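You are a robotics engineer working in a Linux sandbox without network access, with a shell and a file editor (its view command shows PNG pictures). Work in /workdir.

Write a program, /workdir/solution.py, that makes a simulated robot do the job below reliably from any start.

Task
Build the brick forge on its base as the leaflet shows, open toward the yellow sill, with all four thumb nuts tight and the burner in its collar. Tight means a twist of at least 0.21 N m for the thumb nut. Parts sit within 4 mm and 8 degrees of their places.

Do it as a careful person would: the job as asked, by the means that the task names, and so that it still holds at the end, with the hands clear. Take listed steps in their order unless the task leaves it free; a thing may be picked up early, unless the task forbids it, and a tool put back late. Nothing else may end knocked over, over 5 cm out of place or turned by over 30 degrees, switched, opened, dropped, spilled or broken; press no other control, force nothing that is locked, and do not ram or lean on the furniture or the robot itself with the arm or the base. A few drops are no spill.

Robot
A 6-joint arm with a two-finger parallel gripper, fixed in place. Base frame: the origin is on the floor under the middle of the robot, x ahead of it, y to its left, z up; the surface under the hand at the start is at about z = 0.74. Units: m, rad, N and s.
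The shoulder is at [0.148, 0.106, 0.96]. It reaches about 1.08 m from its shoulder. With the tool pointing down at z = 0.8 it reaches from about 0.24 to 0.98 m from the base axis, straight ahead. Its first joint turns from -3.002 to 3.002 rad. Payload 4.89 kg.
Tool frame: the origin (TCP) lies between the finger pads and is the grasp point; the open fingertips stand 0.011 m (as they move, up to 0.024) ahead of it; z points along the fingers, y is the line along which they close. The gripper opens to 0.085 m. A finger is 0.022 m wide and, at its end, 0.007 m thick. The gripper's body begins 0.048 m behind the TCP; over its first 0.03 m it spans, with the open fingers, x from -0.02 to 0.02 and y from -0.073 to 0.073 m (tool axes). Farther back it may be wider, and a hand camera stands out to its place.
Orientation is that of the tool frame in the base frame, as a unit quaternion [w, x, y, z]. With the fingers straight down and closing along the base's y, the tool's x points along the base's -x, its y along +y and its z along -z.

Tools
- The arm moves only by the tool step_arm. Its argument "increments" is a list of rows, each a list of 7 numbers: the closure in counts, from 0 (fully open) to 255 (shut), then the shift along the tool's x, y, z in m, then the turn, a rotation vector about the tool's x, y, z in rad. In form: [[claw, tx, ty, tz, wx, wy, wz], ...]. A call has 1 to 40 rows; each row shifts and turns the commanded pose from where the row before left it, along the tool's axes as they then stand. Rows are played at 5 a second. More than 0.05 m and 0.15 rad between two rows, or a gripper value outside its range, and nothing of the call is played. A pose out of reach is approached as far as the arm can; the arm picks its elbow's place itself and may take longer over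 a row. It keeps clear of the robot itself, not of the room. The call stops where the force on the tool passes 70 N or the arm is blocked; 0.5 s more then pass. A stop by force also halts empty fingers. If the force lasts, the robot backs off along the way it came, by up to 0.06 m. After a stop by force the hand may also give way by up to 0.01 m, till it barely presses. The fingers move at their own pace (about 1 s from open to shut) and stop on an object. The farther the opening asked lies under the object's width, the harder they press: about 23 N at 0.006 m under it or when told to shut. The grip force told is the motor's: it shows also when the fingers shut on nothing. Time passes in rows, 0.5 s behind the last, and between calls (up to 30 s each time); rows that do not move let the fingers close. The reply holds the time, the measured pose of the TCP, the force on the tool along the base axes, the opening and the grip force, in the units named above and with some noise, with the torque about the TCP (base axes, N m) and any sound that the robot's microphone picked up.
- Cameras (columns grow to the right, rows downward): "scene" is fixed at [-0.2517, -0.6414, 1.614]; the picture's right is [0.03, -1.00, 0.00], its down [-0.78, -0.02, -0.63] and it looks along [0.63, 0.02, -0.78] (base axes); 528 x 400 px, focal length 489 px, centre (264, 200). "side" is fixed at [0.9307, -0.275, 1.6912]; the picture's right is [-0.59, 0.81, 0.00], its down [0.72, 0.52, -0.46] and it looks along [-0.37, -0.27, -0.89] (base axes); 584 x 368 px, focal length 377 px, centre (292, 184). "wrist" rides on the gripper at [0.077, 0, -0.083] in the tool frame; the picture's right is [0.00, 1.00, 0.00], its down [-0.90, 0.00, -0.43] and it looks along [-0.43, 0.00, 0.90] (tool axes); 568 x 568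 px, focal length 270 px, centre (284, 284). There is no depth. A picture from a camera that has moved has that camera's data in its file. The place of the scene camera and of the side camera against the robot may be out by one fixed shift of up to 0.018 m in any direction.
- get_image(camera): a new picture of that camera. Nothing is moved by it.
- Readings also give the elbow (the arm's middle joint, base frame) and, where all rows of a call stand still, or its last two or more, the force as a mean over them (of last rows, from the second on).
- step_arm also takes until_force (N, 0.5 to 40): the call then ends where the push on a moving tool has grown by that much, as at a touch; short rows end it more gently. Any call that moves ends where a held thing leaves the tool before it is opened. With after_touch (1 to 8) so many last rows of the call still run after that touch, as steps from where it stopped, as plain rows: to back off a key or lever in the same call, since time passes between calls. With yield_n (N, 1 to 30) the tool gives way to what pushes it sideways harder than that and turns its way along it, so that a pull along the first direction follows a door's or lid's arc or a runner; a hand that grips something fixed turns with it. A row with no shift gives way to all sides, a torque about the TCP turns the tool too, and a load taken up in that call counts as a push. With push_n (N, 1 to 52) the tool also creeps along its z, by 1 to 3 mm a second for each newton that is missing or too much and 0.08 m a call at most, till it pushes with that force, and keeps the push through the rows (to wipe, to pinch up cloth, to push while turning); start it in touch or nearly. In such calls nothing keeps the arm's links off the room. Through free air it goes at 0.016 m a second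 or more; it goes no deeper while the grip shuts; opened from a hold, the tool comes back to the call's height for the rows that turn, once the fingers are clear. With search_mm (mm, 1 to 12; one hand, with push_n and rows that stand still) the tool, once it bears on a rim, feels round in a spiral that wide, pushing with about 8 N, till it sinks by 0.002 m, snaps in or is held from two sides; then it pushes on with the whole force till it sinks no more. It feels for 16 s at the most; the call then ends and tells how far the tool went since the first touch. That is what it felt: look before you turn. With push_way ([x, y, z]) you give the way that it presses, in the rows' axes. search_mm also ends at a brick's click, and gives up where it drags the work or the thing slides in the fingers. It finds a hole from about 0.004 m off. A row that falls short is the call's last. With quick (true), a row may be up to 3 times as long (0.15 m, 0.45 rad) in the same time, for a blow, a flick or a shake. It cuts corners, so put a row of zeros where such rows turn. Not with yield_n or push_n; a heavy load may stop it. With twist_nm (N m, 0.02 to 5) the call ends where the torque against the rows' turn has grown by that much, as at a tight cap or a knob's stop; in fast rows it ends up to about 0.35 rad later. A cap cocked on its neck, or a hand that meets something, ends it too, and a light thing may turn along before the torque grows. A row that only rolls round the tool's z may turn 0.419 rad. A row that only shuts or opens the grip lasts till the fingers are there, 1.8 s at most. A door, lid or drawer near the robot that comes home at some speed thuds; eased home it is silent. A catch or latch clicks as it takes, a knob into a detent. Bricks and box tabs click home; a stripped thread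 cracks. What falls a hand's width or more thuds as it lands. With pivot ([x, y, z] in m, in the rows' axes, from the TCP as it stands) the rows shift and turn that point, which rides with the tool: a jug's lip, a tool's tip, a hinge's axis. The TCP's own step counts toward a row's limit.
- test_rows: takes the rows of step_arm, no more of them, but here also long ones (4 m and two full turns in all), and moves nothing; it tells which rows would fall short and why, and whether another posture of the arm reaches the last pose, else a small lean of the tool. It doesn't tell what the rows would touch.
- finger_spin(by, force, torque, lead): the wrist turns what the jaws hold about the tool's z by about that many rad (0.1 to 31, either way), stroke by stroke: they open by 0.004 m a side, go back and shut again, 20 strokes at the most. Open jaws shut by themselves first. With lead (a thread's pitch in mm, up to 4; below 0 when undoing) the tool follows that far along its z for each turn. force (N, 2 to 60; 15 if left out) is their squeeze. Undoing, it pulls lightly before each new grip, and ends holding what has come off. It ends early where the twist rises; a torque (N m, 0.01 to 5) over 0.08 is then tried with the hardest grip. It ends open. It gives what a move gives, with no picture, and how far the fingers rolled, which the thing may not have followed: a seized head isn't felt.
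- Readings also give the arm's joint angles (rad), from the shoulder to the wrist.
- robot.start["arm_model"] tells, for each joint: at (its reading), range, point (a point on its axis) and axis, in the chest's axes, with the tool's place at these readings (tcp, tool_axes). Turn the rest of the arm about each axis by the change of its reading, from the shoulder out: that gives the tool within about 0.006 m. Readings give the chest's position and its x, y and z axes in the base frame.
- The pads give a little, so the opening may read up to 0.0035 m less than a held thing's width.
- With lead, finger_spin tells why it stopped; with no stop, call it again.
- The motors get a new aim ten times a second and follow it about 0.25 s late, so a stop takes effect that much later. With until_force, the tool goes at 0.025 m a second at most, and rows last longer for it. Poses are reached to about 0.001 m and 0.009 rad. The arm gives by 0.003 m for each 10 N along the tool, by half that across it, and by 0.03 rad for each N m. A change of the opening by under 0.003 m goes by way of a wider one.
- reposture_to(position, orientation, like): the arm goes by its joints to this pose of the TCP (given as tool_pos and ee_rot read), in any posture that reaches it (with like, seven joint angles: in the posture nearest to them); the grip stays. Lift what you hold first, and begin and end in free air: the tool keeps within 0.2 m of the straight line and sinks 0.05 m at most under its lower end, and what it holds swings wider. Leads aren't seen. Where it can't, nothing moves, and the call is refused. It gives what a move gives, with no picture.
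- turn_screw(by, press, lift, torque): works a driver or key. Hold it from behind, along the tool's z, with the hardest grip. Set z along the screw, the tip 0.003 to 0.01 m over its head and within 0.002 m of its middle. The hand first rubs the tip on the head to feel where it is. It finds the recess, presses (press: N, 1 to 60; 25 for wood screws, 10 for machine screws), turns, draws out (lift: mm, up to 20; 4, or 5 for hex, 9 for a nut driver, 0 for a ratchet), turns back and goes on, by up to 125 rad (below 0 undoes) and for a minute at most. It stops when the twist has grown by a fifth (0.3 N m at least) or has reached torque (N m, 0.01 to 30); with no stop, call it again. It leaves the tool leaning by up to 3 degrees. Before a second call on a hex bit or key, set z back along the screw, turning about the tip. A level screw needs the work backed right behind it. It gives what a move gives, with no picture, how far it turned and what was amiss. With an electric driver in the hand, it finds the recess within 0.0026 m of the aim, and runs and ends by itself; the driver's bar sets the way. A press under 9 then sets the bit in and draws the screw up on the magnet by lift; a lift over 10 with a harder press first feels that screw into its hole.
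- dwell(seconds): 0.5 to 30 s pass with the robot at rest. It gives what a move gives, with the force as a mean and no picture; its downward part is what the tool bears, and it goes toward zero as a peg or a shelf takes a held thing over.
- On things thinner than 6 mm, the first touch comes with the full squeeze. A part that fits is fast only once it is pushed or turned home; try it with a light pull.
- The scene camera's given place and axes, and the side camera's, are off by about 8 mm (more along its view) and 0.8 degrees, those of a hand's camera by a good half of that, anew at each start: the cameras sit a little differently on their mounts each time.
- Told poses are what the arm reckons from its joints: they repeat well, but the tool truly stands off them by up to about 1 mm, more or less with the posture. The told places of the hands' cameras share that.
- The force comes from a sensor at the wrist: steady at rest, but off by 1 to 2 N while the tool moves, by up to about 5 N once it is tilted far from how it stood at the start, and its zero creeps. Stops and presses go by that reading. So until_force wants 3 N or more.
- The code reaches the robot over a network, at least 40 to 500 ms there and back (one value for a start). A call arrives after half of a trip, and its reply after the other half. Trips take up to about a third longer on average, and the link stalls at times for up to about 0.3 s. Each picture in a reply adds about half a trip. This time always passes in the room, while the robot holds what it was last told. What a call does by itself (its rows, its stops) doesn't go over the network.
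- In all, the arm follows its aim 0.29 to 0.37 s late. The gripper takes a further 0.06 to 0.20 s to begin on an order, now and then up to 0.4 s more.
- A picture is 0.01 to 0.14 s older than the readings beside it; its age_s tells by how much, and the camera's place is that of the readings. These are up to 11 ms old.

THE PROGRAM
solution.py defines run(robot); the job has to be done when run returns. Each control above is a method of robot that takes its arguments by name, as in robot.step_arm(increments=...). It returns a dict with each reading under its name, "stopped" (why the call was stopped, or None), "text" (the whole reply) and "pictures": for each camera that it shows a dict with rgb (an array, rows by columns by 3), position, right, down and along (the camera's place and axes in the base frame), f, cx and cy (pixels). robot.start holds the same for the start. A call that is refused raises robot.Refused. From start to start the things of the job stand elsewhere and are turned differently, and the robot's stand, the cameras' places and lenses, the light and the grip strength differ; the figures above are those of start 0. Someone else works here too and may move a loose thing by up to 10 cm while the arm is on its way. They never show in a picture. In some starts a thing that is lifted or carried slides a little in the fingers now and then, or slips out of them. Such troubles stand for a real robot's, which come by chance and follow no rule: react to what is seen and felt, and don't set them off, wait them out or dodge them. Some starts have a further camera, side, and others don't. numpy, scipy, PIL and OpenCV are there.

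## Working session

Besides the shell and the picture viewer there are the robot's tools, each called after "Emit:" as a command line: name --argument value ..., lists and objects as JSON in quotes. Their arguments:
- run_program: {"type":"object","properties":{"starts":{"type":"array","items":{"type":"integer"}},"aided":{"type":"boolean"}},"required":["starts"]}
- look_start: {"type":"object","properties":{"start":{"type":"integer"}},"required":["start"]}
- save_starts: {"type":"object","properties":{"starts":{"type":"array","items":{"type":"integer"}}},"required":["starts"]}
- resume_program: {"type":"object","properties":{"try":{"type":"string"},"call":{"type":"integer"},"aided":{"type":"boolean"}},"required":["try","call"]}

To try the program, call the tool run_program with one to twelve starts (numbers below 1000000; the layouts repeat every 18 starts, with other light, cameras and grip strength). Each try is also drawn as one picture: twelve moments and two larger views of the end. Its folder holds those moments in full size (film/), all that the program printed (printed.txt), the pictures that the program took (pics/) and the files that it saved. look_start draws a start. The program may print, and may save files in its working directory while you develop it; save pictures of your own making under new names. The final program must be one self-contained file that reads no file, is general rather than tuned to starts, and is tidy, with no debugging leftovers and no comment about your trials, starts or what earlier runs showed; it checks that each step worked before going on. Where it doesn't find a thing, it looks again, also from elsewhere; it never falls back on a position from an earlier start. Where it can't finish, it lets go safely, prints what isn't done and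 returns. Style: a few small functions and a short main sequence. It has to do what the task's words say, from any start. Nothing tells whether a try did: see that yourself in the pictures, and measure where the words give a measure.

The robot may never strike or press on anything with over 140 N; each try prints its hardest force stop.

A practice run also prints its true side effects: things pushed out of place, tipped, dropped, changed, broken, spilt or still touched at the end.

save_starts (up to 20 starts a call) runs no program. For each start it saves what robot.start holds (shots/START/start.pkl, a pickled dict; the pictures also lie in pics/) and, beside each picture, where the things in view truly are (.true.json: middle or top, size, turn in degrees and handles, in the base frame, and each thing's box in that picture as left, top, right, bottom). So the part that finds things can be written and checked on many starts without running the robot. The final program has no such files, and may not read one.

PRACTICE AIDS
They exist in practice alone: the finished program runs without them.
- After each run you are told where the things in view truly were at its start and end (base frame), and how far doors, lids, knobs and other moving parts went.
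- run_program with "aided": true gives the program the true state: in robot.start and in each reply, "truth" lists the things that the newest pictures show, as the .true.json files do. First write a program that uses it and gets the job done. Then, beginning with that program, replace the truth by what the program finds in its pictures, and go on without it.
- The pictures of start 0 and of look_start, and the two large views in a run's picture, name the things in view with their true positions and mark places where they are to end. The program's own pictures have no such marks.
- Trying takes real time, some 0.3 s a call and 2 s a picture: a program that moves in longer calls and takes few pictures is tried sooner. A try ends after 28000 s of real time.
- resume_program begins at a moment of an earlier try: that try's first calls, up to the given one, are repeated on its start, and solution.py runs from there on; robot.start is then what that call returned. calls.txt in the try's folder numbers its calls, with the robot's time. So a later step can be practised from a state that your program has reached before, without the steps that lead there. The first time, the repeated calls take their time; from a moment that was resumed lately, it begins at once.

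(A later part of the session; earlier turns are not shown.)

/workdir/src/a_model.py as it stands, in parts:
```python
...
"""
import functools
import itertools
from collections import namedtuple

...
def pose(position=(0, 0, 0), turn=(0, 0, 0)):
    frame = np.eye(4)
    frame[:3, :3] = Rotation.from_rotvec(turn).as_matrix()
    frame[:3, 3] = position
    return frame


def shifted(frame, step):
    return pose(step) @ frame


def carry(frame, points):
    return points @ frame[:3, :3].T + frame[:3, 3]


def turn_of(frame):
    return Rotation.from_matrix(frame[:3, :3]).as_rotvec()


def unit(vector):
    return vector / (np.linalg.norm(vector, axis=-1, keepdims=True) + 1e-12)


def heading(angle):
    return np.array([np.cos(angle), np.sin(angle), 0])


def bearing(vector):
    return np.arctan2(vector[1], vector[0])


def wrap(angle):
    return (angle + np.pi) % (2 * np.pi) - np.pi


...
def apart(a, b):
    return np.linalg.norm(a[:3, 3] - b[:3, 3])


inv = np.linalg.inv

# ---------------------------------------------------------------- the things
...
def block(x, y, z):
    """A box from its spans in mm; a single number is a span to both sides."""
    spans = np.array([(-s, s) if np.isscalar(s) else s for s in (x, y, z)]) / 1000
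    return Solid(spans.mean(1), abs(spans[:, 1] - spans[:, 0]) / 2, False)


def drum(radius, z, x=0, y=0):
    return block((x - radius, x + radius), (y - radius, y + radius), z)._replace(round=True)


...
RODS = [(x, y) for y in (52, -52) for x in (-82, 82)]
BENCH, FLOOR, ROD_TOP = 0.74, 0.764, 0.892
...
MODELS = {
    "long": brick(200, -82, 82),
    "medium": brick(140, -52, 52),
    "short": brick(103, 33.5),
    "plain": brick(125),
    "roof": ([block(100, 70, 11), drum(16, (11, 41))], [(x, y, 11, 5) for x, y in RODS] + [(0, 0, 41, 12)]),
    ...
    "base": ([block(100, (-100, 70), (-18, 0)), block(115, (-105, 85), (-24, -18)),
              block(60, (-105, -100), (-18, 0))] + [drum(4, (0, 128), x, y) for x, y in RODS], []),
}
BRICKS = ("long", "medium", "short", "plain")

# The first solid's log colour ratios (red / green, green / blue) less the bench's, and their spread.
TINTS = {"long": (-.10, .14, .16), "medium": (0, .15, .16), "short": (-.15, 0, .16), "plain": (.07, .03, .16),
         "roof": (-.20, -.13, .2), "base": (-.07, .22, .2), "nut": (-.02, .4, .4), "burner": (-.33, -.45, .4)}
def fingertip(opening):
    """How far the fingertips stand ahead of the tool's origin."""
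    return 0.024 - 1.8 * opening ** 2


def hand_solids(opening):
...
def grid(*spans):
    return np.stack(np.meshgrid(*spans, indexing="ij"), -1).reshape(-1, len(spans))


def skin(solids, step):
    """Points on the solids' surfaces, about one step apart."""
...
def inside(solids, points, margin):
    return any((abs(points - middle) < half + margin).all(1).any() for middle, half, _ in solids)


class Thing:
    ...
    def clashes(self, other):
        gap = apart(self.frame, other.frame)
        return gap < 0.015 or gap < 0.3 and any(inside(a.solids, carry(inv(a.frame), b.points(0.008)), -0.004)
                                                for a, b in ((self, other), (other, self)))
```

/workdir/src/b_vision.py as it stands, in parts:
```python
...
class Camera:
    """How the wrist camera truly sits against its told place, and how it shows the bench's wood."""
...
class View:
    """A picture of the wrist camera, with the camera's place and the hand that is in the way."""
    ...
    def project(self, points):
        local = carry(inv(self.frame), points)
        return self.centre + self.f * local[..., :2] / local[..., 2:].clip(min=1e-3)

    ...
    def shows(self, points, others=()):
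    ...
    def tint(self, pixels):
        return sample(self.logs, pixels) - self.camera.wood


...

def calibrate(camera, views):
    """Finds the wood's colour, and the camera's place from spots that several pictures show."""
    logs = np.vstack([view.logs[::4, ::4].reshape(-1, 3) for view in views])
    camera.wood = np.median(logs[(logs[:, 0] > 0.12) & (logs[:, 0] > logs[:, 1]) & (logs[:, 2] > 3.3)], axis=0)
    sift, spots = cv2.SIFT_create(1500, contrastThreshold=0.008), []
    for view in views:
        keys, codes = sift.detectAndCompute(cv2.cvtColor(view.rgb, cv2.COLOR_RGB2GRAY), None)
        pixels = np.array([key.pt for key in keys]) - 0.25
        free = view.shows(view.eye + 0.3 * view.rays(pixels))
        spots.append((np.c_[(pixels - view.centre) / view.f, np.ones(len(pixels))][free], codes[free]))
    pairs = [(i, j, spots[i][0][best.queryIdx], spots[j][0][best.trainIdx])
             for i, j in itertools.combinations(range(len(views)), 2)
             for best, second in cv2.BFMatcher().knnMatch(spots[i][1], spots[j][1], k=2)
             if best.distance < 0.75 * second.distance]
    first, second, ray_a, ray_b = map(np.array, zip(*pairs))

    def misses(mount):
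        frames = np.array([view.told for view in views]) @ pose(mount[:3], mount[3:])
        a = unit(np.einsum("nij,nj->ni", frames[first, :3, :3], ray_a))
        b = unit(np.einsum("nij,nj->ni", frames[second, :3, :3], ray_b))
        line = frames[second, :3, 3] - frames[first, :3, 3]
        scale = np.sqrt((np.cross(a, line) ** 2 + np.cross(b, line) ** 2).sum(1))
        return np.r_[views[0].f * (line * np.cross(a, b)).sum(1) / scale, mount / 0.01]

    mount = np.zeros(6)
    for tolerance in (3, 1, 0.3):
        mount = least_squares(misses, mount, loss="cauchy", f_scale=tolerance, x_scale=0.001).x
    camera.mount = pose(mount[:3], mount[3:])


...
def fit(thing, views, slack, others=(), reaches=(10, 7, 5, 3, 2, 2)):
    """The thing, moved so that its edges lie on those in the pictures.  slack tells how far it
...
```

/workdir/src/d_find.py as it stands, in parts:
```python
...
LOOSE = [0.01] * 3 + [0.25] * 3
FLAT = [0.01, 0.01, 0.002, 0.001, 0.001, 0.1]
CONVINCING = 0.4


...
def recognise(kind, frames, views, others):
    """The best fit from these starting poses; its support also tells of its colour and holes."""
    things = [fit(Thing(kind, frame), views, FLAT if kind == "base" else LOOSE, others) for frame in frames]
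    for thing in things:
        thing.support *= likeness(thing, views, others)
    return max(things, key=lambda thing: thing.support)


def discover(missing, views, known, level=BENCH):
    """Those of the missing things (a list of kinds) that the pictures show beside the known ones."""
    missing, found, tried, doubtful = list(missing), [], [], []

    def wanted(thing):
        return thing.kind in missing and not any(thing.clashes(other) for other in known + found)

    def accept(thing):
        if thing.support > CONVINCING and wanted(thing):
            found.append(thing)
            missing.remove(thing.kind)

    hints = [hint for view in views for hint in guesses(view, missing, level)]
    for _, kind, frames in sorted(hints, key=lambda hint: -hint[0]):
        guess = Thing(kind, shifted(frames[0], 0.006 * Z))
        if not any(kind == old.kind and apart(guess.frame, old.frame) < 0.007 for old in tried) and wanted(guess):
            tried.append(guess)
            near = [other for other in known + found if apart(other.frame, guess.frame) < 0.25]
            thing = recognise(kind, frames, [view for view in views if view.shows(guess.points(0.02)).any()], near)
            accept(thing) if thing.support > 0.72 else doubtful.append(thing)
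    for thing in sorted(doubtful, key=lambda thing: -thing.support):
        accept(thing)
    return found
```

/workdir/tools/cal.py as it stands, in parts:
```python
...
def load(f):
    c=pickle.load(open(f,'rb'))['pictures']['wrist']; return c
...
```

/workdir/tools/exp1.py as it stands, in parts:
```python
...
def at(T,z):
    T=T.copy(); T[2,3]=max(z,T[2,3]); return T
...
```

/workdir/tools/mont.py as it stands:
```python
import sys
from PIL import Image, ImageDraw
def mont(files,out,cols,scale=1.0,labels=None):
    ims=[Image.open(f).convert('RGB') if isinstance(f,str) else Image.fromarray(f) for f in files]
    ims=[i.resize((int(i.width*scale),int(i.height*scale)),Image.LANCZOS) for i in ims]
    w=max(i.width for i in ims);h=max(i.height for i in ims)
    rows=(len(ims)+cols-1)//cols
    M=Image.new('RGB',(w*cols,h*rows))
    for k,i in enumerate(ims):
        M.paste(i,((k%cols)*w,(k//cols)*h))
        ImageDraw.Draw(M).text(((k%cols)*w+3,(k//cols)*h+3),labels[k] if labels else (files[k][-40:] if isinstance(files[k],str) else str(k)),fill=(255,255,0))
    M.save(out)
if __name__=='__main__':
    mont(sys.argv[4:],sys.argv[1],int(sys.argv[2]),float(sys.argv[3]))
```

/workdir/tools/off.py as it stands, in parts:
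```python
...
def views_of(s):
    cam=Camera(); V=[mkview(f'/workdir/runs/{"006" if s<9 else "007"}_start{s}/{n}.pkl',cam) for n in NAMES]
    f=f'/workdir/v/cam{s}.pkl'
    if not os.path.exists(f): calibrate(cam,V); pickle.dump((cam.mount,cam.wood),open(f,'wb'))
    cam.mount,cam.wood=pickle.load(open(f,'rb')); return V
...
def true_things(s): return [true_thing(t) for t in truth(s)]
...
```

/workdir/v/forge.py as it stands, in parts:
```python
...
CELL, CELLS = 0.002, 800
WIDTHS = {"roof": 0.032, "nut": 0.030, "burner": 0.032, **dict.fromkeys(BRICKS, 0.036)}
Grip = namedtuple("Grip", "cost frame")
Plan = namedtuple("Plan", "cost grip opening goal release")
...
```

View /workdir/v/g.png

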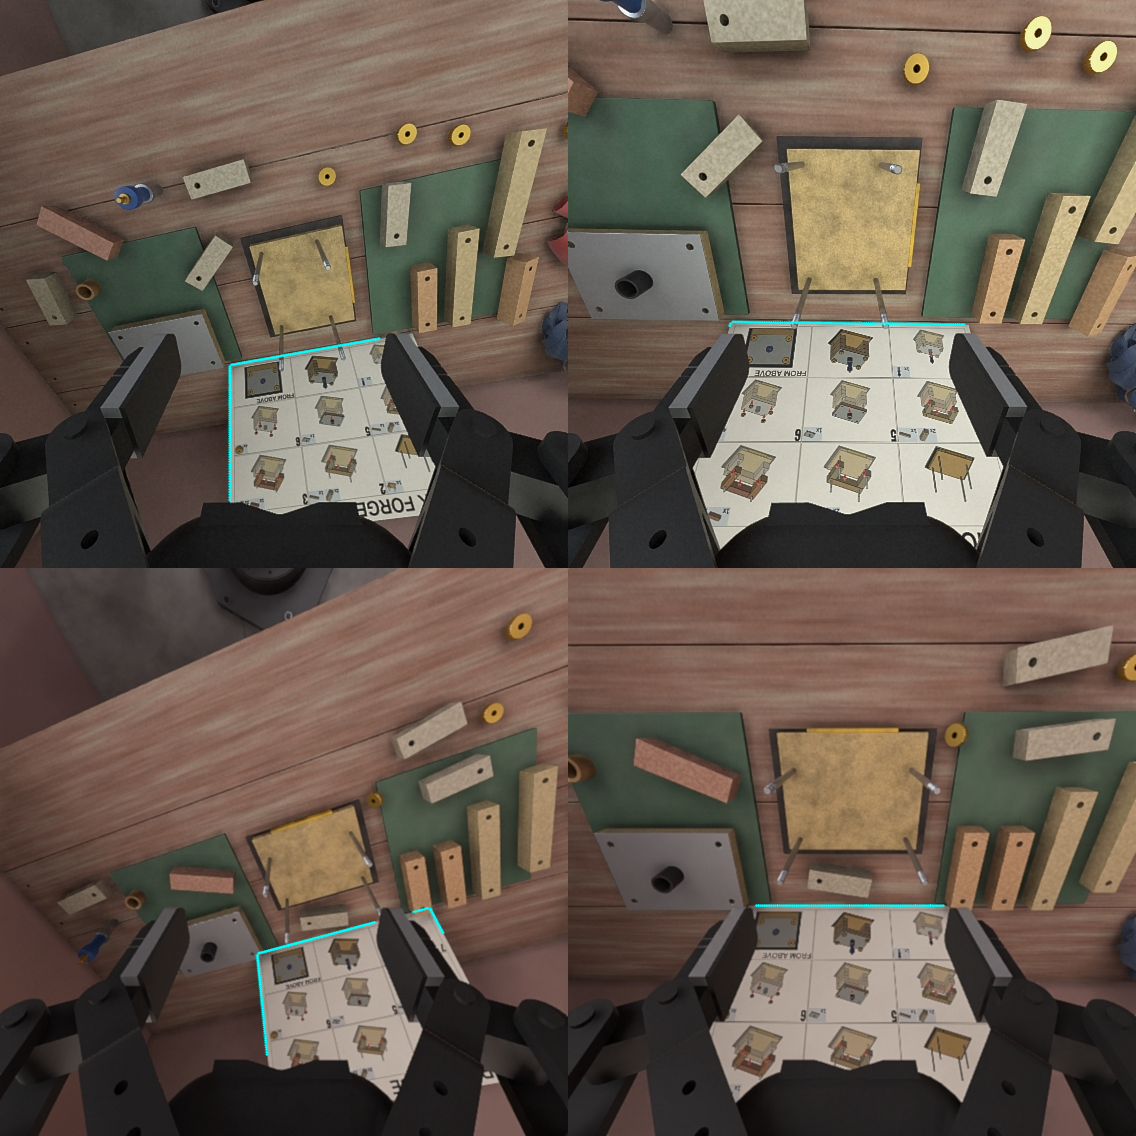

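```bash
cd /workdir; python3 - <<'EOF'
import re
def sub(f,a,b):
    s=open(f).read(); assert s.count(a)==1,(f,a,s.count(a)); open(f,'w').write(s.replace(a,b))
A='src/a_model.py'
sub(A,"from collections import namedtuple","from collections import Counter, namedtuple")
sub(A,'''for x, y in RODS], []),
}
BRICKS = ("long", "medium", "short", "plain")
''','''for x, y in RODS], []),
    "leaflet": ([block(1, 210, (0, 320))], []),
}
BRICKS = ("long", "medium", "short", "plain")
WIDTHS = {"roof": 0.032, "nut": 0.030, "burner": 0.032, **dict.fromkeys(BRICKS, 0.036)}
''')
sub(A,'''inv = np.linalg.inv
''','''def tilt(frame):
    return np.arccos(frame[2, 2].clip(-1, 1))


inv = np.linalg.inv
''')
B='src/b_vision.py'
sub(B,'''def calibrate(camera, views):
    """Finds the wood's colour, and the camera's place from spots that several pictures show."""
    logs = np.vstack([view.logs[::4, ::4].reshape(-1, 3) for view in views])
    camera.wood = np.median(logs[(logs[:, 0] > 0.12) & (logs[:, 0] > logs[:, 1]) & (logs[:, 2] > 3.3)], axis=0)
''','''def wood_colour(views):
    logs = np.vstack([view.logs[::4, ::4].reshape(-1, 3) for view in views])
    return np.median(logs[(logs[:, 0] > 0.12) & (logs[:, 0] > logs[:, 1]) & (logs[:, 2] > 3.3)], axis=0)


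def camera_mount(views):
    """The camera's true place against its told one, from spots that several pictures show."""
''')
sub(B,"    camera.mount = pose(mount[:3], mount[3:])\n","    return pose(mount[:3], mount[3:])\n")
E='src/e_plan.py'
sub(E,'''WIDTHS = {"roof": 0.032, "nut": 0.030, "burner": 0.032, **dict.fromkeys(BRICKS, 0.036)}
''','')
EOF
cat > src/c_arm.py <<'EOF'

# ---------------------------------------------------------------- the arm

SHOULDER = np.array([0.06, 0, 0.96])
DOWN = pose(turn=np.pi * Y)
OPEN = 0.085


class Trouble(Exception):
    """A step that did not go as planned."""


def upright(position, yaw, lean=0.0):
    """A pose of the tool that points down; a negative lean lowers the camera's side."""
    return pose(position, yaw * Z) @ DOWN @ pose(turn=lean * Y)


def wrist(position, way):
    """For a tool that points this way: the wrist's three joints, and the tool's pose at no roll."""
    hub = position - 0.242 * way
    out = hub - SHOULDER
    side = heading(bearing(out) + np.arccos(min(1, 0.134 / np.hypot(*out[:2]))))
    ahead = unit(np.cross(way, side))
    frame = pose(position)
    frame[:3, :3] = np.column_stack([-ahead, np.cross(ahead, way), way])
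    return np.array([hub, hub - 0.1 * ahead, hub - 0.1 * ahead - 0.134 * side]), frame


def roll_of(tool):
    return turn_of(inv(wrist(tool[:3, 3], tool[:3, 2])[1]) @ tool)[2]


def reachable(tool):
    joints, level = wrist(tool[:3, 3], tool[:3, 2])
    return (0.2 < np.linalg.norm(joints[2] - SHOULDER) < 0.813 and abs(roll_of(tool)) < 2.9
            and level[:3, 1] @ (joints[1] - joints[2]) > 0.06)


def raised(tool, height):
    """The tool lifted to at least this height, and drawn in as far as the arm's reach requires."""
    tool = shifted(tool, max(0, height - tool[2, 3]) * Z)
    inward = unit((SHOULDER - tool[:3, 3]) * (1, 1, 0))
    return next(filter(reachable, (shifted(tool, step * inward) for step in np.arange(0, 0.3, 0.01))), tool)


def above(tool, height):
    """The tool drawn back from a thing: upward, but square to the line along which it closes."""
    return shifted(tool, height * unit(Z - tool[2, 1] * tool[:3, 1]))


def path(start, end, stride=0.045):
    """Poses a row apart on the straight way, on which the wrist rolls within its range."""
    rolls = roll_of(start), roll_of(end)
    for count in itertools.count(int(apart(start, end) / stride) + 1):
        frames = [start]
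        for share in np.arange(1, count + 1) / count:
            mixed = start + share * (end - start)
            frames.append(wrist(mixed[:3, 3], unit(mixed[:3, 2]))[1] @ pose(turn=np.interp(share, (0, 1), rolls) * Z))
            if np.linalg.norm(turn_of(inv(frames[-2]) @ frames[-1])) > 0.14:
                break
        else:
            return frames[1:]


class Arm:
    """The robot, with the pose last commanded (aim) and what it holds (load, in the tool's frame)."""

    def __init__(self, robot):
        self.robot, self.reading, self.camera = robot, robot.start, Camera()
        self.aim, self.claw, self.load = self.tool, 0, None

    @property
    def tool(self):
        frame = pose(self.reading["tool_pos"])
        frame[:3, :3] = Rotation.from_quat(np.roll(self.reading["ee_rot"], -1)).as_matrix()
        return frame

    @property
    def opening(self):
        return self.reading["width"]

    @property
    def held(self):
        return Thing(self.load.kind, self.tool @ self.load.frame)

    def holding(self, frame, height=0.0):
        """The pose of the tool that holds its load this high over the given pose."""
        return shifted(frame, height * Z) @ inv(self.load.frame)

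    def play(self, frames, **options):
        """Goes through these poses; tells whether it got to the last one."""
        steps = [inv(a) @ b for a, b in zip([self.aim, *frames], frames)]
        rows = [[self.claw, *step[:3, 3].tolist(), *turn_of(step).tolist()] for step in steps]
        for first in range(0, len(rows), 40):
            self.reading = self.robot.step_arm(increments=rows[first:first + 40], **options)
            if self.reading["stopped"]:
                break
        miss = frames[-1][:3, 3] - self.tool[:3, 3]
        arrived = not self.reading["stopped"] and np.linalg.norm(miss) < 0.008
        # The joints stick a little, so that one reading tells the commanded pose only in part.
        trust = 0.3 if apart(self.aim, frames[-1]) > 0.005 else 0
        self.aim = shifted(self.tool, (1 - trust) * miss) if arrived else self.tool
        if self.load and self.opening < 0.006:
            self.load = None
            raise Trouble("it slipped out of the fingers")
        return arrived

    def move(self, *goals, stride=0.045):
        frames = [frame for a, b in zip([self.aim, *goals], goals) for frame in path(a, b, stride)]
        if not self.play(frames + frames[-1:] * 2):
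            raise Trouble(f"the arm was held up ({self.reading['stopped']})")

    def feel(self, goal, force, stride=0.002):
        """A slow move that ends at a touch; tells whether the way was free."""
        return self.play(path(self.aim, goal, stride), until_force=force)

    def grip(self, opening):
        self.claw = int(round(255 * (1 - min(opening, OPEN) / OPEN)))
        self.play([self.aim] * 3)

    def release(self, opening):
        self.load = None
        self.grip(opening)
        self.move(raised(above(self.aim, 0.045), 0), stride=0.015)

    def spin(self, torque):
        """Screws on what is between the fingers; tells whether it came up tight."""
        self.reading = self.robot.finger_spin(by=31, torque=torque, lead=1.25)
        self.aim, self.claw = self.tool, int(255 * (1 - min(self.opening, OPEN) / OPEN))
        return "rose to the torque" in (self.reading["stopped"] or "")

    def look(self):
        picture = self.robot.get_image(camera="wrist")["pictures"]["wrist"]
        return View(picture, self.tool, self.opening, self.camera)

EOF
python3 - <<'EOF'
def sub(f,a,b):
    s=open(f).read(); assert s.count(a)==1,(f,a,s.count(a)); open(f,'w').write(s.replace(a,b))
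D='/workdir/src/d_find.py'
sub(D,'''FLAT = [0.01, 0.01, 0.002, 0.001, 0.001, 0.1]
CONVINCING = 0.4
''','''FLAT = [0.01, 0.01, 0.01, 1e-5, 1e-5, 0.1]
CONVINCING = {"base": 0.45, "roof": 0.5, "nut": 0.5, "burner": 0.38, **dict.fromkeys(BRICKS, 0.53)}
''')
sub(D,'''def discover(missing, views, known, level=BENCH):
    """Those of the missing things (a list of kinds) that the pictures show beside the known ones."""
    missing, found, tried, doubtful = list(missing), [], [], []

    def wanted(thing):
        return thing.kind in missing and not any(thing.clashes(other) for other in known + found)

    def accept(thing):
        if thing.support > CONVINCING and wanted(thing):
''','''def discover(missing, views, known=(), level=BENCH, plausible=lambda frame: True):
    """Those of the missing things (a list of kinds) that the pictures show beside the known ones."""
    missing, known, found, tried, doubtful = list(missing), list(known), [], [], []

    def wanted(thing):
        return thing.kind in missing and plausible(thing.frame) and not any(map(thing.clashes, known + found))

    def accept(thing):
        if thing.support > CONVINCING[thing.kind] and wanted(thing):
''')
s=open(D).read()
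s+='''

def find_leaflet(desk, views):
    """The leaflet, which leans back behind the base."""
    starts = [desk @ pose((ahead, left, 0), turn * Z) @ pose(turn=np.pi / 6 * Y)
              for ahead, left, turn in grid((0.15, 0.19, 0.23), (-0.04, 0, 0.04), (-0.2, 0, 0.2))]
    slack = [0.02, 0.03, 0.02, 0.03, 1e-4, 0.1]
    fits = [fit(Thing("leaflet", start), views, slack, reaches=(20, 14, 10, 7, 5, 3, 2)) for start in starts]
    return max(fits, key=lambda thing: thing.support)
'''
open(D,'w').write(s)
EOF
cat > src/e_plan.py <<'EOF'

# ---------------------------------------------------------------- planning

CELL, CELLS = 0.002, 800
Grip = namedtuple("Grip", "cost frame")
Plan = namedtuple("Plan", "cost thing grip opening goal release")


def disc(size):
    return cv2.getStructuringElement(cv2.MORPH_ELLIPSE, (size, size))


class Ground:
    """What the pictures have shown of the bench itself: bare wood, mat, or something else."""

    def __init__(self, middle):
        self.corner = middle[:2] - CELL * CELLS / 2
        self.wood, self.mat, self.covered = np.zeros((3, CELLS, CELLS), "u1")
        self.heights = np.full((CELLS, CELLS), BENCH, "f4")

    def cells(self, points):
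        return tuple(((points[:, :2] - self.corner) / CELL).astype(int).clip(0, CELLS - 1).T)

    def note(self, views, things):
        spans = self.corner[:, None] + CELL * (np.arange(CELLS) + 0.5)
        for view in views:
            pixels = view.project(grid(*spans, [BENCH + 0.009])).reshape(CELLS, CELLS, 2)
            red, green, light = cv2.blur(view.tint(pixels), (3, 3)).transpose(2, 0, 1)
            lit = (light > -1) & ((pixels > 0) & (pixels < 2 * view.centre)).all(2)
            self.wood |= cv2.morphologyEx((lit & (np.hypot(red, green) < 0.13)).astype("u1"), cv2.MORPH_OPEN, disc(3))
            self.mat |= cv2.morphologyEx((lit & (red < -0.27) & (green > -0.06)).astype("u1"), cv2.MORPH_OPEN, disc(3))
        for thing in things:
            self.covered[self.cells(thing.points(0.004))] = 1
        mats, only_mat = np.zeros_like(self.mat), cv2.morphologyEx(self.mat & ~self.wood, cv2.MORPH_OPEN, disc(3))
        labels, _ = ndimage.label(cv2.dilate(only_mat, disc(25)))
        for index in ndimage.value_indices(labels * only_mat, ignore_value=0).values():
            if len(index[0]) > 1500:
                corners = cv2.boxPoints(cv2.minAreaRect(np.column_stack(index[::-1]).astype("f4")))
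                cv2.fillConvexPoly(mats, np.rint(corners).astype("i4"), 1)
        bare = cv2.morphologyEx(self.wood | self.mat | cv2.dilate(self.covered, disc(17)), cv2.MORPH_CLOSE, disc(9))
        self.heights = (BENCH + np.where(bare, 0.009 * mats, 0.04)).astype("f4")


class Relief:
    """The heights of all that stands on the bench, as maps with ever wider margins."""

    def __init__(self, ground, things):
        self.cells, self.heights = ground.cells, ground.heights.copy()
        for thing in things:
            points = thing.points(0.0015)
            np.maximum.at(self.heights, self.cells(points), points[:, 2].astype("f4"))
        self.maps = [cv2.dilate(self.heights, disc(size)) + 0.002 for size in (3, 5, 9)]

    def cramp(self, points):
        """How tight it is for these points: nothing with ample room, infinite if they would touch."""
        cells = self.cells(points)
        return next((cost for heights, cost in zip(self.maps, (np.inf, 6, 2)) if (heights[cells] > points[:, 2]).any()), 0)

    def room(self, tool, width):
        """The cost and the opening of the best way to stand here round a thing of this width."""
        if not reachable(tool):
            return np.inf, 0
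        return min((cost + self.cramp(carry(tool, hand_points(width + spare))), width + spare)
                   for cost, spare in ((0, 0.016), (2, 0.010), (5, 0.006)))


@functools.cache
def hand_points(opening):
    solids = hand_solids(opening)
    body = [solid._replace(half=solid.half + 0.002) for solid in solids[6:]]
    return np.vstack([skin(solids[:6] + body, 0.005), skin([drum(50, (-300, -200))], 0.02)])


def grip_at(kind, spot, turn, lean=0.0):
    """The pose of the tool that has the middles of its pads at this spot."""
    return upright(spot, turn, lean) @ pose((0.010 - fingertip(WIDTHS[kind])) * Z)


@functools.cache
def grips(kind):
    """The ways to hold a thing, as poses of the tool in the thing's frame, the best first."""
    turns, leans = np.radians(np.arange(0, 360, 15)), (0, 10, -10, 20, -20, 30, -30, 40, -40, 50, -50, -60)
    if kind in BRICKS:
        turns = (0, np.pi)
        spots = [(abs(x) / 6 + z / 3, x, z) for x in (0, 7, -7, 15, -15, 25, -25) for z in (2, 7, 11)]
    else:
        spots = {"roof": [(0, 0, 26), (2, 0, 32)], "nut": [(0, 0, 6), (3, 0, 9)], "burner": [(0, 0, 35)]}[kind]
    body, out = skin(MODELS[kind][0], 0.004), []
    for (cost, x, z), lean, turn in itertools.product(spots, leans, turns):
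        frame = grip_at(kind, (x / 1000, 0, z / 1000), turn, np.radians(lean))
        if not inside(hand_solids(WIDTHS[kind] + 0.012), carry(inv(frame), body), 0.003):
            out.append(Grip(cost + abs(lean) / 5, frame))
    return sorted(out, key=lambda grip: grip.cost)


def plan(thing, goals, relief, ways, rise=0.03):
    """The best of these grips with which the thing can be both taken and set down at a goal,
    coming down to it by this much."""
    best, bound, width = None, np.inf, WIDTHS[thing.kind]
    for grip in itertools.takewhile(lambda grip: grip.cost < bound, ways):
        tool = thing.frame @ grip.frame
        cost, opening = relief.room(tool, width) if reachable(above(tool, 0.045)) else (np.inf, 0)
        cost += grip.cost + 0.2 * abs(roll_of(tool)) + 3 * abs(tool[2, 1])
        for goal in goals:
            tool = goal @ grip.frame
            if cost < bound and reachable(shifted(tool, rise * Z)):
                more, release = relief.room(tool, width)
                total = cost + more + 0.2 * abs(roll_of(tool))
                if total < bound:
                    best, bound = Plan(total, thing, grip.frame, opening, goal, release), total
    return best

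EOF
cat > src/f_bench.py <<'EOF'

# ---------------------------------------------------------------- the bench

# A part's possible poses on the base, the length of its way in, and its last nudge out of its neighbours' way.
Slot = namedtuple("Slot", "kind places depth snug")


def slot(kind, position, turns, depth, snug=(0, 0)):
    places = [pose(np.array(position) / 1000, np.radians(turn) * Z) for turn in turns]
    return Slot(kind, places, depth / 1000, np.array([*snug, 0]) / 1000)


def outer_course(z):
    return [slot("long", (0, 52, z), (0, 180), 144 - z, (0, 0.8))] + [
        slot("short", (x, -18.5, z), [270], 144 - z, (0, -0.4)) for x in (-82, 82)]


SLOTS = [*outer_course(16),
         *[slot("medium", (side * 82, 0, 48), (90, 270), 96, (side * 0.8, 0)) for side in (-1, 1)],
         slot("plain", (0, 52, 48), (0, 180), 32),
         *outer_course(80),
         slot("roof", (0, 0, 107), (0, 180), 32),
         *[slot("nut", (*RODS[corner], 126), range(0, 360, 45), 10) for corner in (0, 3, 1, 2)],
         slot("burner", (0, 0, 164), range(0, 360, 30), 45)]

# Poses of the tool against the base: ahead, to the left, above the bench, turned and leaning.
OVERVIEW = [(-0.02, 0, 0.33, 0, 0), (-0.02, 0.33, 0.33, 0, 0), (-0.2, 0.33, 0.33, 0, 0),
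            (-0.2, 0, 0.33, 0, 0), (-0.2, -0.33, 0.33, 0, 0), (-0.02, -0.33, 0.33, 0, 0)]
CLOSE_UPS = [(-0.06, -0.04, 0.27, 1.3, -0.35), (0.03, 0.02, 0.21, 1.3, 0),
             (0.03, -0.13, 0.21, -1.3, 0.35), (0.03, 0, 0.21, 0, 0)]


class Bench:
    """Where everything is: the base, the leaflet, the parts that are built in and the loose ones."""

    def __init__(self, base, leaflet):
        self.base, self.leaflet, self.built, self.loose = base, leaflet, [], []
        self.desk = pose((*base.frame[:2, 3], BENCH), (bearing(leaflet.frame[:3, 1]) - np.pi / 2) * Z)
        self.ground = Ground(base.frame[:3, 3])

    @property
    def forge(self):
        return [self.base] + [Thing(part.kind, self.base.frame @ part.frame) for part in self.built]

    def others(self, thing=None):
        return [other for other in self.forge + self.loose + [self.leaflet] if other is not thing]

    def relief(self, without=None):
        return Relief(self.ground, self.others(without))

    def missing(self):
        known = Counter(thing.kind for thing in self.built + self.loose)
        return list((Counter(slot.kind for slot in SLOTS) - known).elements())

    def plausible(self, frame):
        ahead, left, _ = carry(inv(self.desk), frame[:3, 3])
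        behind, beside, _ = carry(inv(self.leaflet.frame), frame[:3, 3])
        return -0.5 < ahead < 0.32 and abs(left) < 0.6 and (behind < 0 or abs(beside) > 0.21)

    def find_parts(self, views, levels=(BENCH,)):
        for level in levels:
            self.loose += discover(self.missing(), views, self.others(), level, self.plausible)
        self.ground.note(views, self.others())

    def gone(self, thing, views):
        """Whether the pictures that would show a thing well do not bear it out."""
        others, top = self.others(thing), thing.points(0.01)
        top = top[top[:, 2] > top[:, 2].max() - 0.006]
        views = [view for view in views if apart(view.frame, thing.frame) < 0.45 and view.shows(top, others).mean() > 0.7]
        return bool(views) and recognise(thing.kind, [thing.frame], views, others).support < 0.7 * CONVINCING[thing.kind]

    def follow_base(self, views, in_the_way=()):
        """Keeps track of the base, which may slide; tells whether it was seen."""
        seen = fit(self.base, views, [0.003, 0.003, 1e-5, 1e-5, 1e-5, 0.03], [*self.others(self.base), *in_the_way])
        if seen.support > 0.35:
            self.base = seen
        return seen is self.base

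    def shelves(self, thing, relief):
        """Upright poses for a thing on the clearest parts of the bare bench."""
        room = ndimage.distance_transform_edt(relief.heights < BENCH + 0.001) * CELL
        spots = carry(self.desk, grid(np.arange(-0.4, -0.1, 0.02), np.arange(-0.4, 0.41, 0.04), [0]))
        merit = room[relief.cells(spots)].clip(max=0.12) - 0.5 * abs(np.linalg.norm(spots[:, :2], axis=1) - 0.5).clip(min=0.1)
        body = skin(thing.solids, 0.006)
        frames = [pose(spot - body[:, 2].min() * Z, turn * Z)
                  for spot in spots[np.argsort(-merit)[:9:3]] for turn in np.arange(8) * np.pi / 4]
        return [frame for frame in frames if not relief.cramp(carry(frame, body) + 0.004 * Z)]


def travel(arm, bench, goal):
    """Goes up, across well above everything that stands on the bench, and down to the goal."""
    relief, points = bench.relief(), hand_points(round(arm.opening, 2))
    if arm.load:
        points = np.vstack([points, arm.load.points(0.005)])
    for height in np.arange(ROD_TOP + 0.04, 1.2, 0.02):
        ends = raised(arm.aim, height), raised(goal, height)
        if not any(relief.cramp(carry(frame, points) - 0.025 * Z) for frame in path(*ends, 0.015)):
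            break
    arm.move(*ends, goal)


def find_base(arm):
    """Looks for the base round the spot at which the scene camera is aimed."""
    scene = arm.reading["pictures"]["scene"]
    eye, way = np.array(scene["position"]), np.array(scene["along"])
    middle = eye + way * (BENCH - eye[2]) / way[2]
    for ahead, left in ((-0.1, 0), (-0.05, 0.15), (-0.05, -0.15), (-0.15, 0.35), (-0.15, -0.35)):
        lookout = pose(middle, bearing(middle - SHOULDER) * Z) @ upright((ahead, left, 0.42), 0)
        arm.move(raised(arm.aim, 1.14), raised(lookout, 0))
        view = arm.look()
        arm.camera.wood = wood_colour([view])
        for base in discover(["base"], [view]):
            return base, view
    raise Trouble("the base was not found")


def survey(arm):
    """Looks over the bench, calibrates the camera on it, and finds the things."""
    base, first = find_base(arm)
    outward, yaw = bearing(base.frame[:3, 3]), bearing(base.frame[:3, 0])
    desk = pose((*base.frame[:2, 3], BENCH), (outward + wrap(4 * (yaw - outward)) / 4) * Z)
    views = [first]
    for *position, turn, lean in OVERVIEW + CLOSE_UPS:
        arm.move(raised(desk @ upright(position, turn, lean), 0))
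        views.append(arm.look())
    arm.camera.wood, arm.camera.mount = wood_colour(views), camera_mount(views)
    wide = views[:1 + len(OVERVIEW)]
    base = next(iter(discover(["base"], wide)), base)
    bench = Bench(fit(base, views, FLAT), find_leaflet(desk, wide))
    bench.find_parts(wide)
    return bench


def look_round(arm, bench, spot, turn=0.0):
    """Looks at a spot from two sides, forgets what is gone from there and finds what has come."""
    views = []
    for side in (-0.8, 0.8):
        travel(arm, bench, raised(upright((*spot[:2], 1.05), bearing(spot) + turn + side), 0))
        arm.grip(OPEN)
        views.append(arm.look())
    if not bench.follow_base(views) and np.linalg.norm((spot - bench.desk[:3, 3])[:2]) < 0.15:
        bench.base = next(iter(discover(["base"], views)), bench.base)
    bench.loose = [thing for thing in bench.loose if not bench.gone(thing, views)]
    return views


def search(arm, bench, kind):
    """Goes over the whole bench until a part of this kind is known."""
    levels = {BENCH, FLOOR} | {round(float(part.frame[2, 3] + part.solids[0].half[2]) + FLOOR, 3) for part in bench.built}
    spots = carry(bench.desk, grid((0.03, -0.2), (0, 0.33, -0.33), [0]))
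    for turn, spot in itertools.product((0, 1.2, -1.2), spots):
        if any(thing.kind == kind for thing in bench.loose):
            return
        bench.find_parts(look_round(arm, bench, spot, turn), sorted(levels) if (spot == spots[0]).all() else [BENCH])

EOF
cat > src/g_job.py <<'EOF'

# ---------------------------------------------------------------- handling the parts

TWIST = 0.28


def ring(radius, count):
    return [radius * heading(2 * np.pi * i / count - np.pi / 2) for i in range(count)]


def at_goal(frame, goal, distance=0.004, angle=0.1):
    return apart(frame, goal) < distance and np.linalg.norm(turn_of(inv(goal) @ frame)) < angle


def choose(bench, slot):
    """The best plan that fills the slot, and True; else one that lays a part where it is better taken, and False."""
    parts = [thing for thing in bench.loose if thing.kind == slot.kind]
    goals = [bench.base.frame @ place for place in slot.places]
    ways = [grip for grip in grips(slot.kind) if slot.kind != "nut" or tilt(grip.frame) > 3.1]
    plans = [plan(thing, goals, bench.relief(thing), ways, slot.depth + 0.025) for thing in parts]
    if any(plans):
        return min(filter(None, plans), key=lambda option: option.cost), True
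    gaps = {other: apart(other.frame, part.frame) for part in parts[:1] for other in bench.loose if other not in parts}
    for thing in parts + [other for other in sorted(gaps, key=gaps.get) if gaps[other] < 0.2]:
        relief = bench.relief(thing)
        if option := plan(thing, bench.shelves(thing, relief), relief, grips(thing.kind)):
            return option, False
    raise Trouble("no grip on it was found" if parts else "it was not found")


def pick(arm, bench, option):
    """Has two close looks at a loose part, and takes it."""
    thing = option.thing
    travel(arm, bench, raised(thing.frame @ option.grip, thing.frame[2, 3] + 0.13))
    arm.grip(option.opening)
    for _ in range(2):
        view = arm.look()
        if any(bench.gone(other, [view]) for other in bench.loose if apart(other.frame, thing.frame) < 0.15):
            raise Trouble("something has been moved")
        seen = fit(thing, [view], [0.005, 0.005, 0.001, 0.01, 0.01, 0.05], bench.others(thing))
        moved, thing.frame = not at_goal(seen.frame, thing.frame, 0.006, 0.25), seen.frame
        if moved or seen.support < 0.4:
            raise Trouble("it is not where it was")
        arm.move(above(thing.frame @ option.grip, 0.045))
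    tool = thing.frame @ option.grip
    if not arm.feel(tool, 5, 0.004) and apart(arm.tool, tool) > 0.003:
        raise Trouble("the fingers met something")
    arm.grip(0)
    if abs(arm.opening - WIDTHS[thing.kind] + 0.001) > 0.004:
        arm.release(option.opening)
        raise Trouble("the grip missed")
    bench.loose.remove(thing)
    arm.load = Thing(thing.kind, inv(option.grip))
    arm.move(above(arm.aim, 0.045), stride=0.015)


def see_load(arm, bench):
    """Takes a picture and finds in it how the held thing now sits in the fingers."""
    view, kind = arm.look(), arm.load.kind
    slack = [0.004, 0.001, 0.004, 0.004, 0.15, 0.004] if kind in BRICKS else [0.003] * 3 + [0.1] * 3
    slips = [pose((x, 0, z), pitch * Y) for x, z, pitch in grid((0, -0.008, 0.008), (0, 0.007), (0, -0.2, 0.2))]
    fits = [fit(Thing(kind, arm.tool @ slip @ arm.load.frame), [view], slack, [bench.base], (14, 10, 7, 4, 3, 3))
            for slip in slips]
    seen = max(fits, key=lambda thing: thing.support + 0.03 * (thing is fits[0]))
    if seen.support < 0.4:
        raise Trouble("it sits askew in the fingers")
    arm.load = Thing(kind, inv(arm.tool) @ seen.frame)
    return view


def lay_down(arm, bench, goal, opening):
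    """Sets the held thing down on the bench."""
    travel(arm, bench, arm.holding(goal, 0.03))
    with contextlib.suppress(Trouble):
        see_load(arm, bench)
    arm.move(arm.holding(goal, 0.03))
    arm.feel(arm.holding(goal, -0.012), 5)
    bench.loose.append(Thing(arm.load.kind, goal))
    arm.release(opening)


def free_hand(arm, bench):
    """Gets the hand up out of the way, and empty."""
    arm.feel(raised(above(arm.aim, 0.04), 0), 15, 0.004)
    if arm.load:
        relief = bench.relief()
        travel(arm, bench, raised(upright(carry(bench.desk, np.array([-0.2, 0, 0.28])), bearing(bench.desk[:3, 0])), 0))
        if option := plan(arm.held, bench.shelves(arm.held, relief), relief, [Grip(0, inv(arm.load.frame))]):
            lay_down(arm, bench, option.goal, option.release)
        else:
            arm.feel(shifted(arm.aim, (BENCH - arm.aim[2, 3]) * Z), 5, 0.004)
            arm.release(arm.opening + 0.016)


def align(arm, bench, slot, place):
    """Holds the part just over its way in, by pictures that show both; gives its goal."""
    for _ in range(4):
        view = see_load(arm, bench)
        if not bench.follow_base([view], [arm.held]) and not bench.built:
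            raise Trouble("the base is not where it was")
        goal = bench.base.frame @ place
        if slot.kind == "burner":
            roof = next(part for part in bench.forge if part.kind == "roof")
            goal[:2, 3] = fit(roof, [view], [0.002, 0.002, 1e-5, 1e-5, 1e-5, 0.01], [arm.held]).frame[:2, 3]
        settled = at_goal(arm.held.frame, shifted(goal, (slot.depth + 0.008) * Z), 0.003, 0.05)
        arm.move(arm.holding(goal, slot.depth + 0.008))
        if settled:
            break
    return goal


def centre(arm):
    """Feels for the play that the held part has, and goes to the middle of it."""
    middle = arm.aim
    for way in arm.held.frame[:3, :2].T:
        walls = []
        for side in (1, -1):
            arm.play([shifted(middle, side * 0.0022 * way)] * 2)
            walls.append((arm.tool - middle)[:3, 3] @ way)
        middle = shifted(middle, np.mean(walls) * way)
    return middle


def stand_straight(arm, goal, nudge):
    """Backs off a little, sets the part straight and in the middle of its play; gives its height over the goal."""
    height = max(arm.held.frame[2, 3] - goal[2, 3], 0) + 0.002
    arm.move(arm.holding(goal, height))
    arm.move(shifted(arm.aim if arm.load.kind == "burner" else centre(arm), nudge))
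    return height


def slide_in(arm, bench, slot, goal):
    """Lets the part down over the rods or into the collar; tells whether it came to rest at its goal."""
    axes = bench.base.frame[:3, :3]
    entered = arm.feel(arm.holding(goal, slot.depth - 0.012), 4)
    see_load(arm, bench)
    if not entered or not at_goal(arm.held.frame, shifted(goal, (slot.depth - 0.012) * Z), 0.004, 0.06):
        return False
    for nudge in [0 * Z] + ring(0.0007, 4):
        height = stand_straight(arm, goal, axes @ nudge)
        touched = not arm.feel(shifted(arm.aim, axes @ slot.snug - (height + 0.004) * Z), 5)
        see_load(arm, bench)
        if touched and abs(arm.held.frame[2, 3] - goal[2, 3]) < 0.0035 and at_goal(arm.held.frame, goal, 0.005, 0.06):
            return True
    stand_straight(arm, goal, 0 * Z)
    return False


def start_nut(arm, goal):
    """Sets the nut on its rod and gives it a first turn; tells whether it then holds against a pull."""
    arm.move(arm.holding(goal, 0.015))
    for force in (4, 6):
        arm.feel(shifted(arm.aim, (goal[2, 3] + 0.003 - arm.held.frame[2, 3]) * Z), force, 0.001)
    axis, start = pose(arm.held.frame[:3, 3]), arm.aim
    turn = [axis @ pose(-(0.0008 + 0.0002 * angle) * Z, -angle * Z) @ inv(axis) @ start for angle in np.linspace(0, 1.5, 13)]
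    if arm.play(turn, twist_nm=0.15) and not arm.feel(shifted(arm.aim, 0.004 * Z), 4, 0.001):
        return True
    arm.move(shifted(start, 0.001 * Z))
    return False


def mount(arm, bench, slot, option):
    """Carries the held part to its place, feels it in and lets go of it."""
    place = inv(bench.base.frame) @ option.goal
    travel(arm, bench, arm.holding(option.goal, slot.depth + 0.025))
    for offset in [0 * Z] + ring(0.0015, 6) + [0 * Z] + ring(0.003, 6):
        goal = shifted(align(arm, bench, slot, place), offset)
        arm.move(arm.holding(goal, slot.depth + 0.008))
        if start_nut(arm, goal) if slot.kind == "nut" else slide_in(arm, bench, slot, goal):
            return arm.release(option.release)
        if not arm.feel(shifted(arm.aim, (goal[2, 3] + slot.depth + 0.012 - arm.held.frame[2, 3]) * Z), 12, 0.004):
            arm.release(option.release)
            raise Trouble("it jammed")
    raise Trouble("it would not go in")


def built_in(bench, slot, views):
    """The part that these pictures show in its place, if there is one; a nut need only be on its rod."""
    goal = bench.base.frame @ slot.places[0]
    starts = [shifted(goal, lift * Z) for lift in ((0, 0.008) if slot.kind == "nut" else [0])]
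    seen = max((fit(Thing(slot.kind, start), views, [0.003] * 3 + [0.03] * 3, bench.others()) for start in starts),
               key=lambda thing: thing.support)
    if seen.support > 0.45 and any(at_goal(seen.frame, start, 0.005, 0.12) for start in starts):
        return seen


def build_in(arm, bench, slot):
    """Gets a part into this slot, whatever comes between."""
    for _ in range(10):
        try:
            search(arm, bench, slot.kind)
            option, direct = choose(bench, slot)
            pick(arm, bench, option)
            if not direct:
                lay_down(arm, bench, option.goal, option.release)
                continue
            mount(arm, bench, slot, option)
            views = [arm.look()]
            bench.follow_base(views, [Thing(slot.kind, option.goal)])
            if not built_in(bench, slot, views):
                raise Trouble("it is not seen in its place")
        except Trouble as trouble:
            print(f"{slot.kind}: {trouble}")
            spot = arm.tool[:3, 3]
            free_hand(arm, bench)
            views = look_round(arm, bench, spot)
            if not built_in(bench, slot, views):
                bench.find_parts(views)
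                continue
        return bench.built.append(Thing(slot.kind, slot.places[0]))
    raise Trouble(f"the {slot.kind} could not be built in")


def tighten(arm, bench, slot):
    """Spins a started nut down until it is tight, and sees that it sits on the roof."""
    goal = bench.base.frame @ slot.places[0]
    nut = bench.built.pop()
    for _ in range(3):
        seen = built_in(bench, slot, [arm.look()])
        spot = (seen.frame if seen else goal)[:3, 3] + 0.006 * Z
        tool = grip_at("nut", spot, bearing(spot))
        arm.move(raised(above(tool, 0.045), 0))
        arm.grip(0.046)
        arm.move(above(tool, 0.025))
        arm.feel(tool, 5, 0.004)
        tight = any(arm.spin(TWIST) for _ in range(5))
        arm.release(0.046)
        seen = built_in(bench, slot, [arm.look()])
        if tight and seen and seen.frame[2, 3] < goal[2, 3] + 0.003:
            return bench.built.append(nut)
    raise Trouble("a nut could not be tightened")


def run(robot):
    arm, bench = Arm(robot), None
    try:
        bench = survey(arm)
        for slot in SLOTS:
            build_in(arm, bench, slot)
            if slot.kind == "nut":
                tighten(arm, bench, slot)
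        print("The forge is built.")
    except (Trouble, robot.Refused) as trouble:
        left = SLOTS[len(bench.built) if bench else 0:]
        print(f"Stopped: {trouble}.  Not built in: {', '.join(slot.kind for slot in left)}.")
    with contextlib.suppress(Trouble, robot.Refused):
        free_hand(arm, bench)
        arm.move(raised(arm.aim, 1.12))
EOF
sed -i 's/^import functools/import contextlib\nimport functools/' src/a_model.py
sed -i 's/if not os.path.exists(f): calibrate(cam,V);/if not os.path.exists(f): cam.wood,cam.mount=wood_colour(V),camera_mount(V);/' tools/off.py
cd tools; cat > t13.py <<'EOF'
from off import *
from PIL import Image
for s in map(int,sys.argv[1:]):
    t0=time.time(); V=views_of(s); cam=V[0].camera; keep=cam.mount,cam.wood; T=true_things(s)
    cam.mount,cam.wood=np.eye(4),wood_colour(V[:1]); b=discover(['base'],V[:1]); cam.mount,cam.wood=keep
    msg=[f'{x.support:.2f} d{apart(x.frame,T[0].frame)*1000:.0f} {np.degrees(turn_of(inv(x.frame)@T[0].frame)[2]):.0f}' for x in b]
    base=discover(['base'],V[:7])[0]; outward, yaw = bearing(base.frame[:3, 3]), bearing(base.frame[:3, 0])
    desk = pose((*base.frame[:2, 3], BENCH), (outward + wrap(4 * (yaw - outward)) / 4) * Z)
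    bench=Bench(fit(base,V,FLAT),find_leaflet(desk,V[:7])); bench.find_parts(V[:7])
    pickle.dump(bench,open(f'/workdir/v/bench{s}.pkl','wb'))
    r=inv(bench.desk)@bench.leaflet.frame
    print(s,round(time.time()-t0),'first',msg,'base',(bench.base.frame-T[0].frame)[:3,3]*1000,'leaflet',round(bench.leaflet.support,2),r[:3,3],round(np.degrees(bearing(bench.desk[:3,0]))),'missing',bench.missing(),'false',[t.kind for t in bench.loose if not any(apart(t.frame,o.frame)<.008 and o.kind==t.kind for o in T)],flush=True)
EOF
(python3 t13.py 0 1 2 3 4 5 6 7 8 > ../v/a.txt 2>&1 &  python3 t13.py 9 10 11 12 13 14 15 16 17 > ../v/b.txt 2>&1; wait); cat ../v/a.txt ../v/b.txt
```

```text
0 31 first ['0.82 d6 0'] base [ 0.157   0.7597 -0.7489] leaflet 0.97 [0.176  0.0153 0.0039] -45 missing [] false []
1 30 first ['0.72 d3 -0'] base [0.438  0.6026 0.2976] leaflet 0.9 [ 0.1939 -0.0002  0.0043] -45 missing [] false []
2 29 first ['0.79 d5 -0'] base [-0.214  -0.4357  0.522 ] leaflet 0.96 [0.1185 0.0173 0.0052] -44 missing [] false []
3 37 first ['0.76 d11 -0'] base [0.463  0.053  0.0805] leaflet 0.95 [0.2189 0.0034 0.0034] 0 missing [] false []
4 24 first ['0.78 d5 0'] base [ 0.7787 -0.0066 -0.3393] leaflet 0.92 [ 0.1925 -0.0103  0.0039] -45 missing [] false []
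5 23 first ['0.78 d10 -1'] base [-0.2329  0.4951 -0.526 ] leaflet 0.93 [0.2065 0.0032 0.0044] -45 missing [] false []
6 25 first ['0.76 d9 0'] base [1.0516 1.0805 0.1519] leaflet 0.97 [0.2368 0.0168 0.0055] -47 missing [] false []
7 42 first ['0.64 d8 0'] base [-1.7583  0.3216 -0.7476] leaflet 0.93 [ 0.1584 -0.0053  0.004 ] -45 missing [] false []
8 40 first ['0.68 d14 -0'] base [-0.2903  0.3156  1.0539] leaflet 0.91 [ 0.1945 -0.0006  0.0052] 0 missing [] false []
9 24 first ['0.79 d5 1'] base [-0.1107 -0.9265 -1.5967] leaflet 0.92 [ 0.1655 -0.0079  0.0021] -45 missing [] false []
10 32 first ['0.60 d3 -0'] base [-0.839  -0.1981 -0.4616] leaflet 0.94 [ 0.1724 -0.0134  0.0043] -44 missing [] false []
11 25 first ['0.78 d6 -0'] base [ 0.5341  0.7219 -0.8531] leaflet 0.93 [0.1552 0.01   0.0033] 0 missing [] false []
12 26 first ['0.76 d8 0'] base [-1.9866  0.4045  0.2603] leaflet 0.95 [0.1977 0.0589 0.0028] -47 missing [] false []
13 21 first ['0.78 d5 0'] base [-0.1971 -0.3603 -0.4254] leaflet 0.95 [ 0.1826 -0.0074  0.0041] -43 missing [] false []
14 21 first ['0.81 d13 0'] base [-0.5846 -0.1966 -0.4199] leaflet 0.93 [ 0.1454 -0.0034  0.0047] -45 missing [] false []
15 23 first ['0.66 d5 0'] base [-1.3728 -0.4124 -0.591 ] leaflet 0.9 [0.2034 0.0061 0.0035] -45 missing [] false []
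16 26 first ['0.78 d7 0'] base [-0.7344  0.219  -0.0605] leaflet 0.97 [0.1853 0.0211 0.0042] -44 missing [] false []
17 56 first ['0.74 d9 -0'] base [ 0.3    -0.7743  0.2189] leaflet 0.94 [ 0.2046 -0.0029  0.0053] 0 missing [] false []
```

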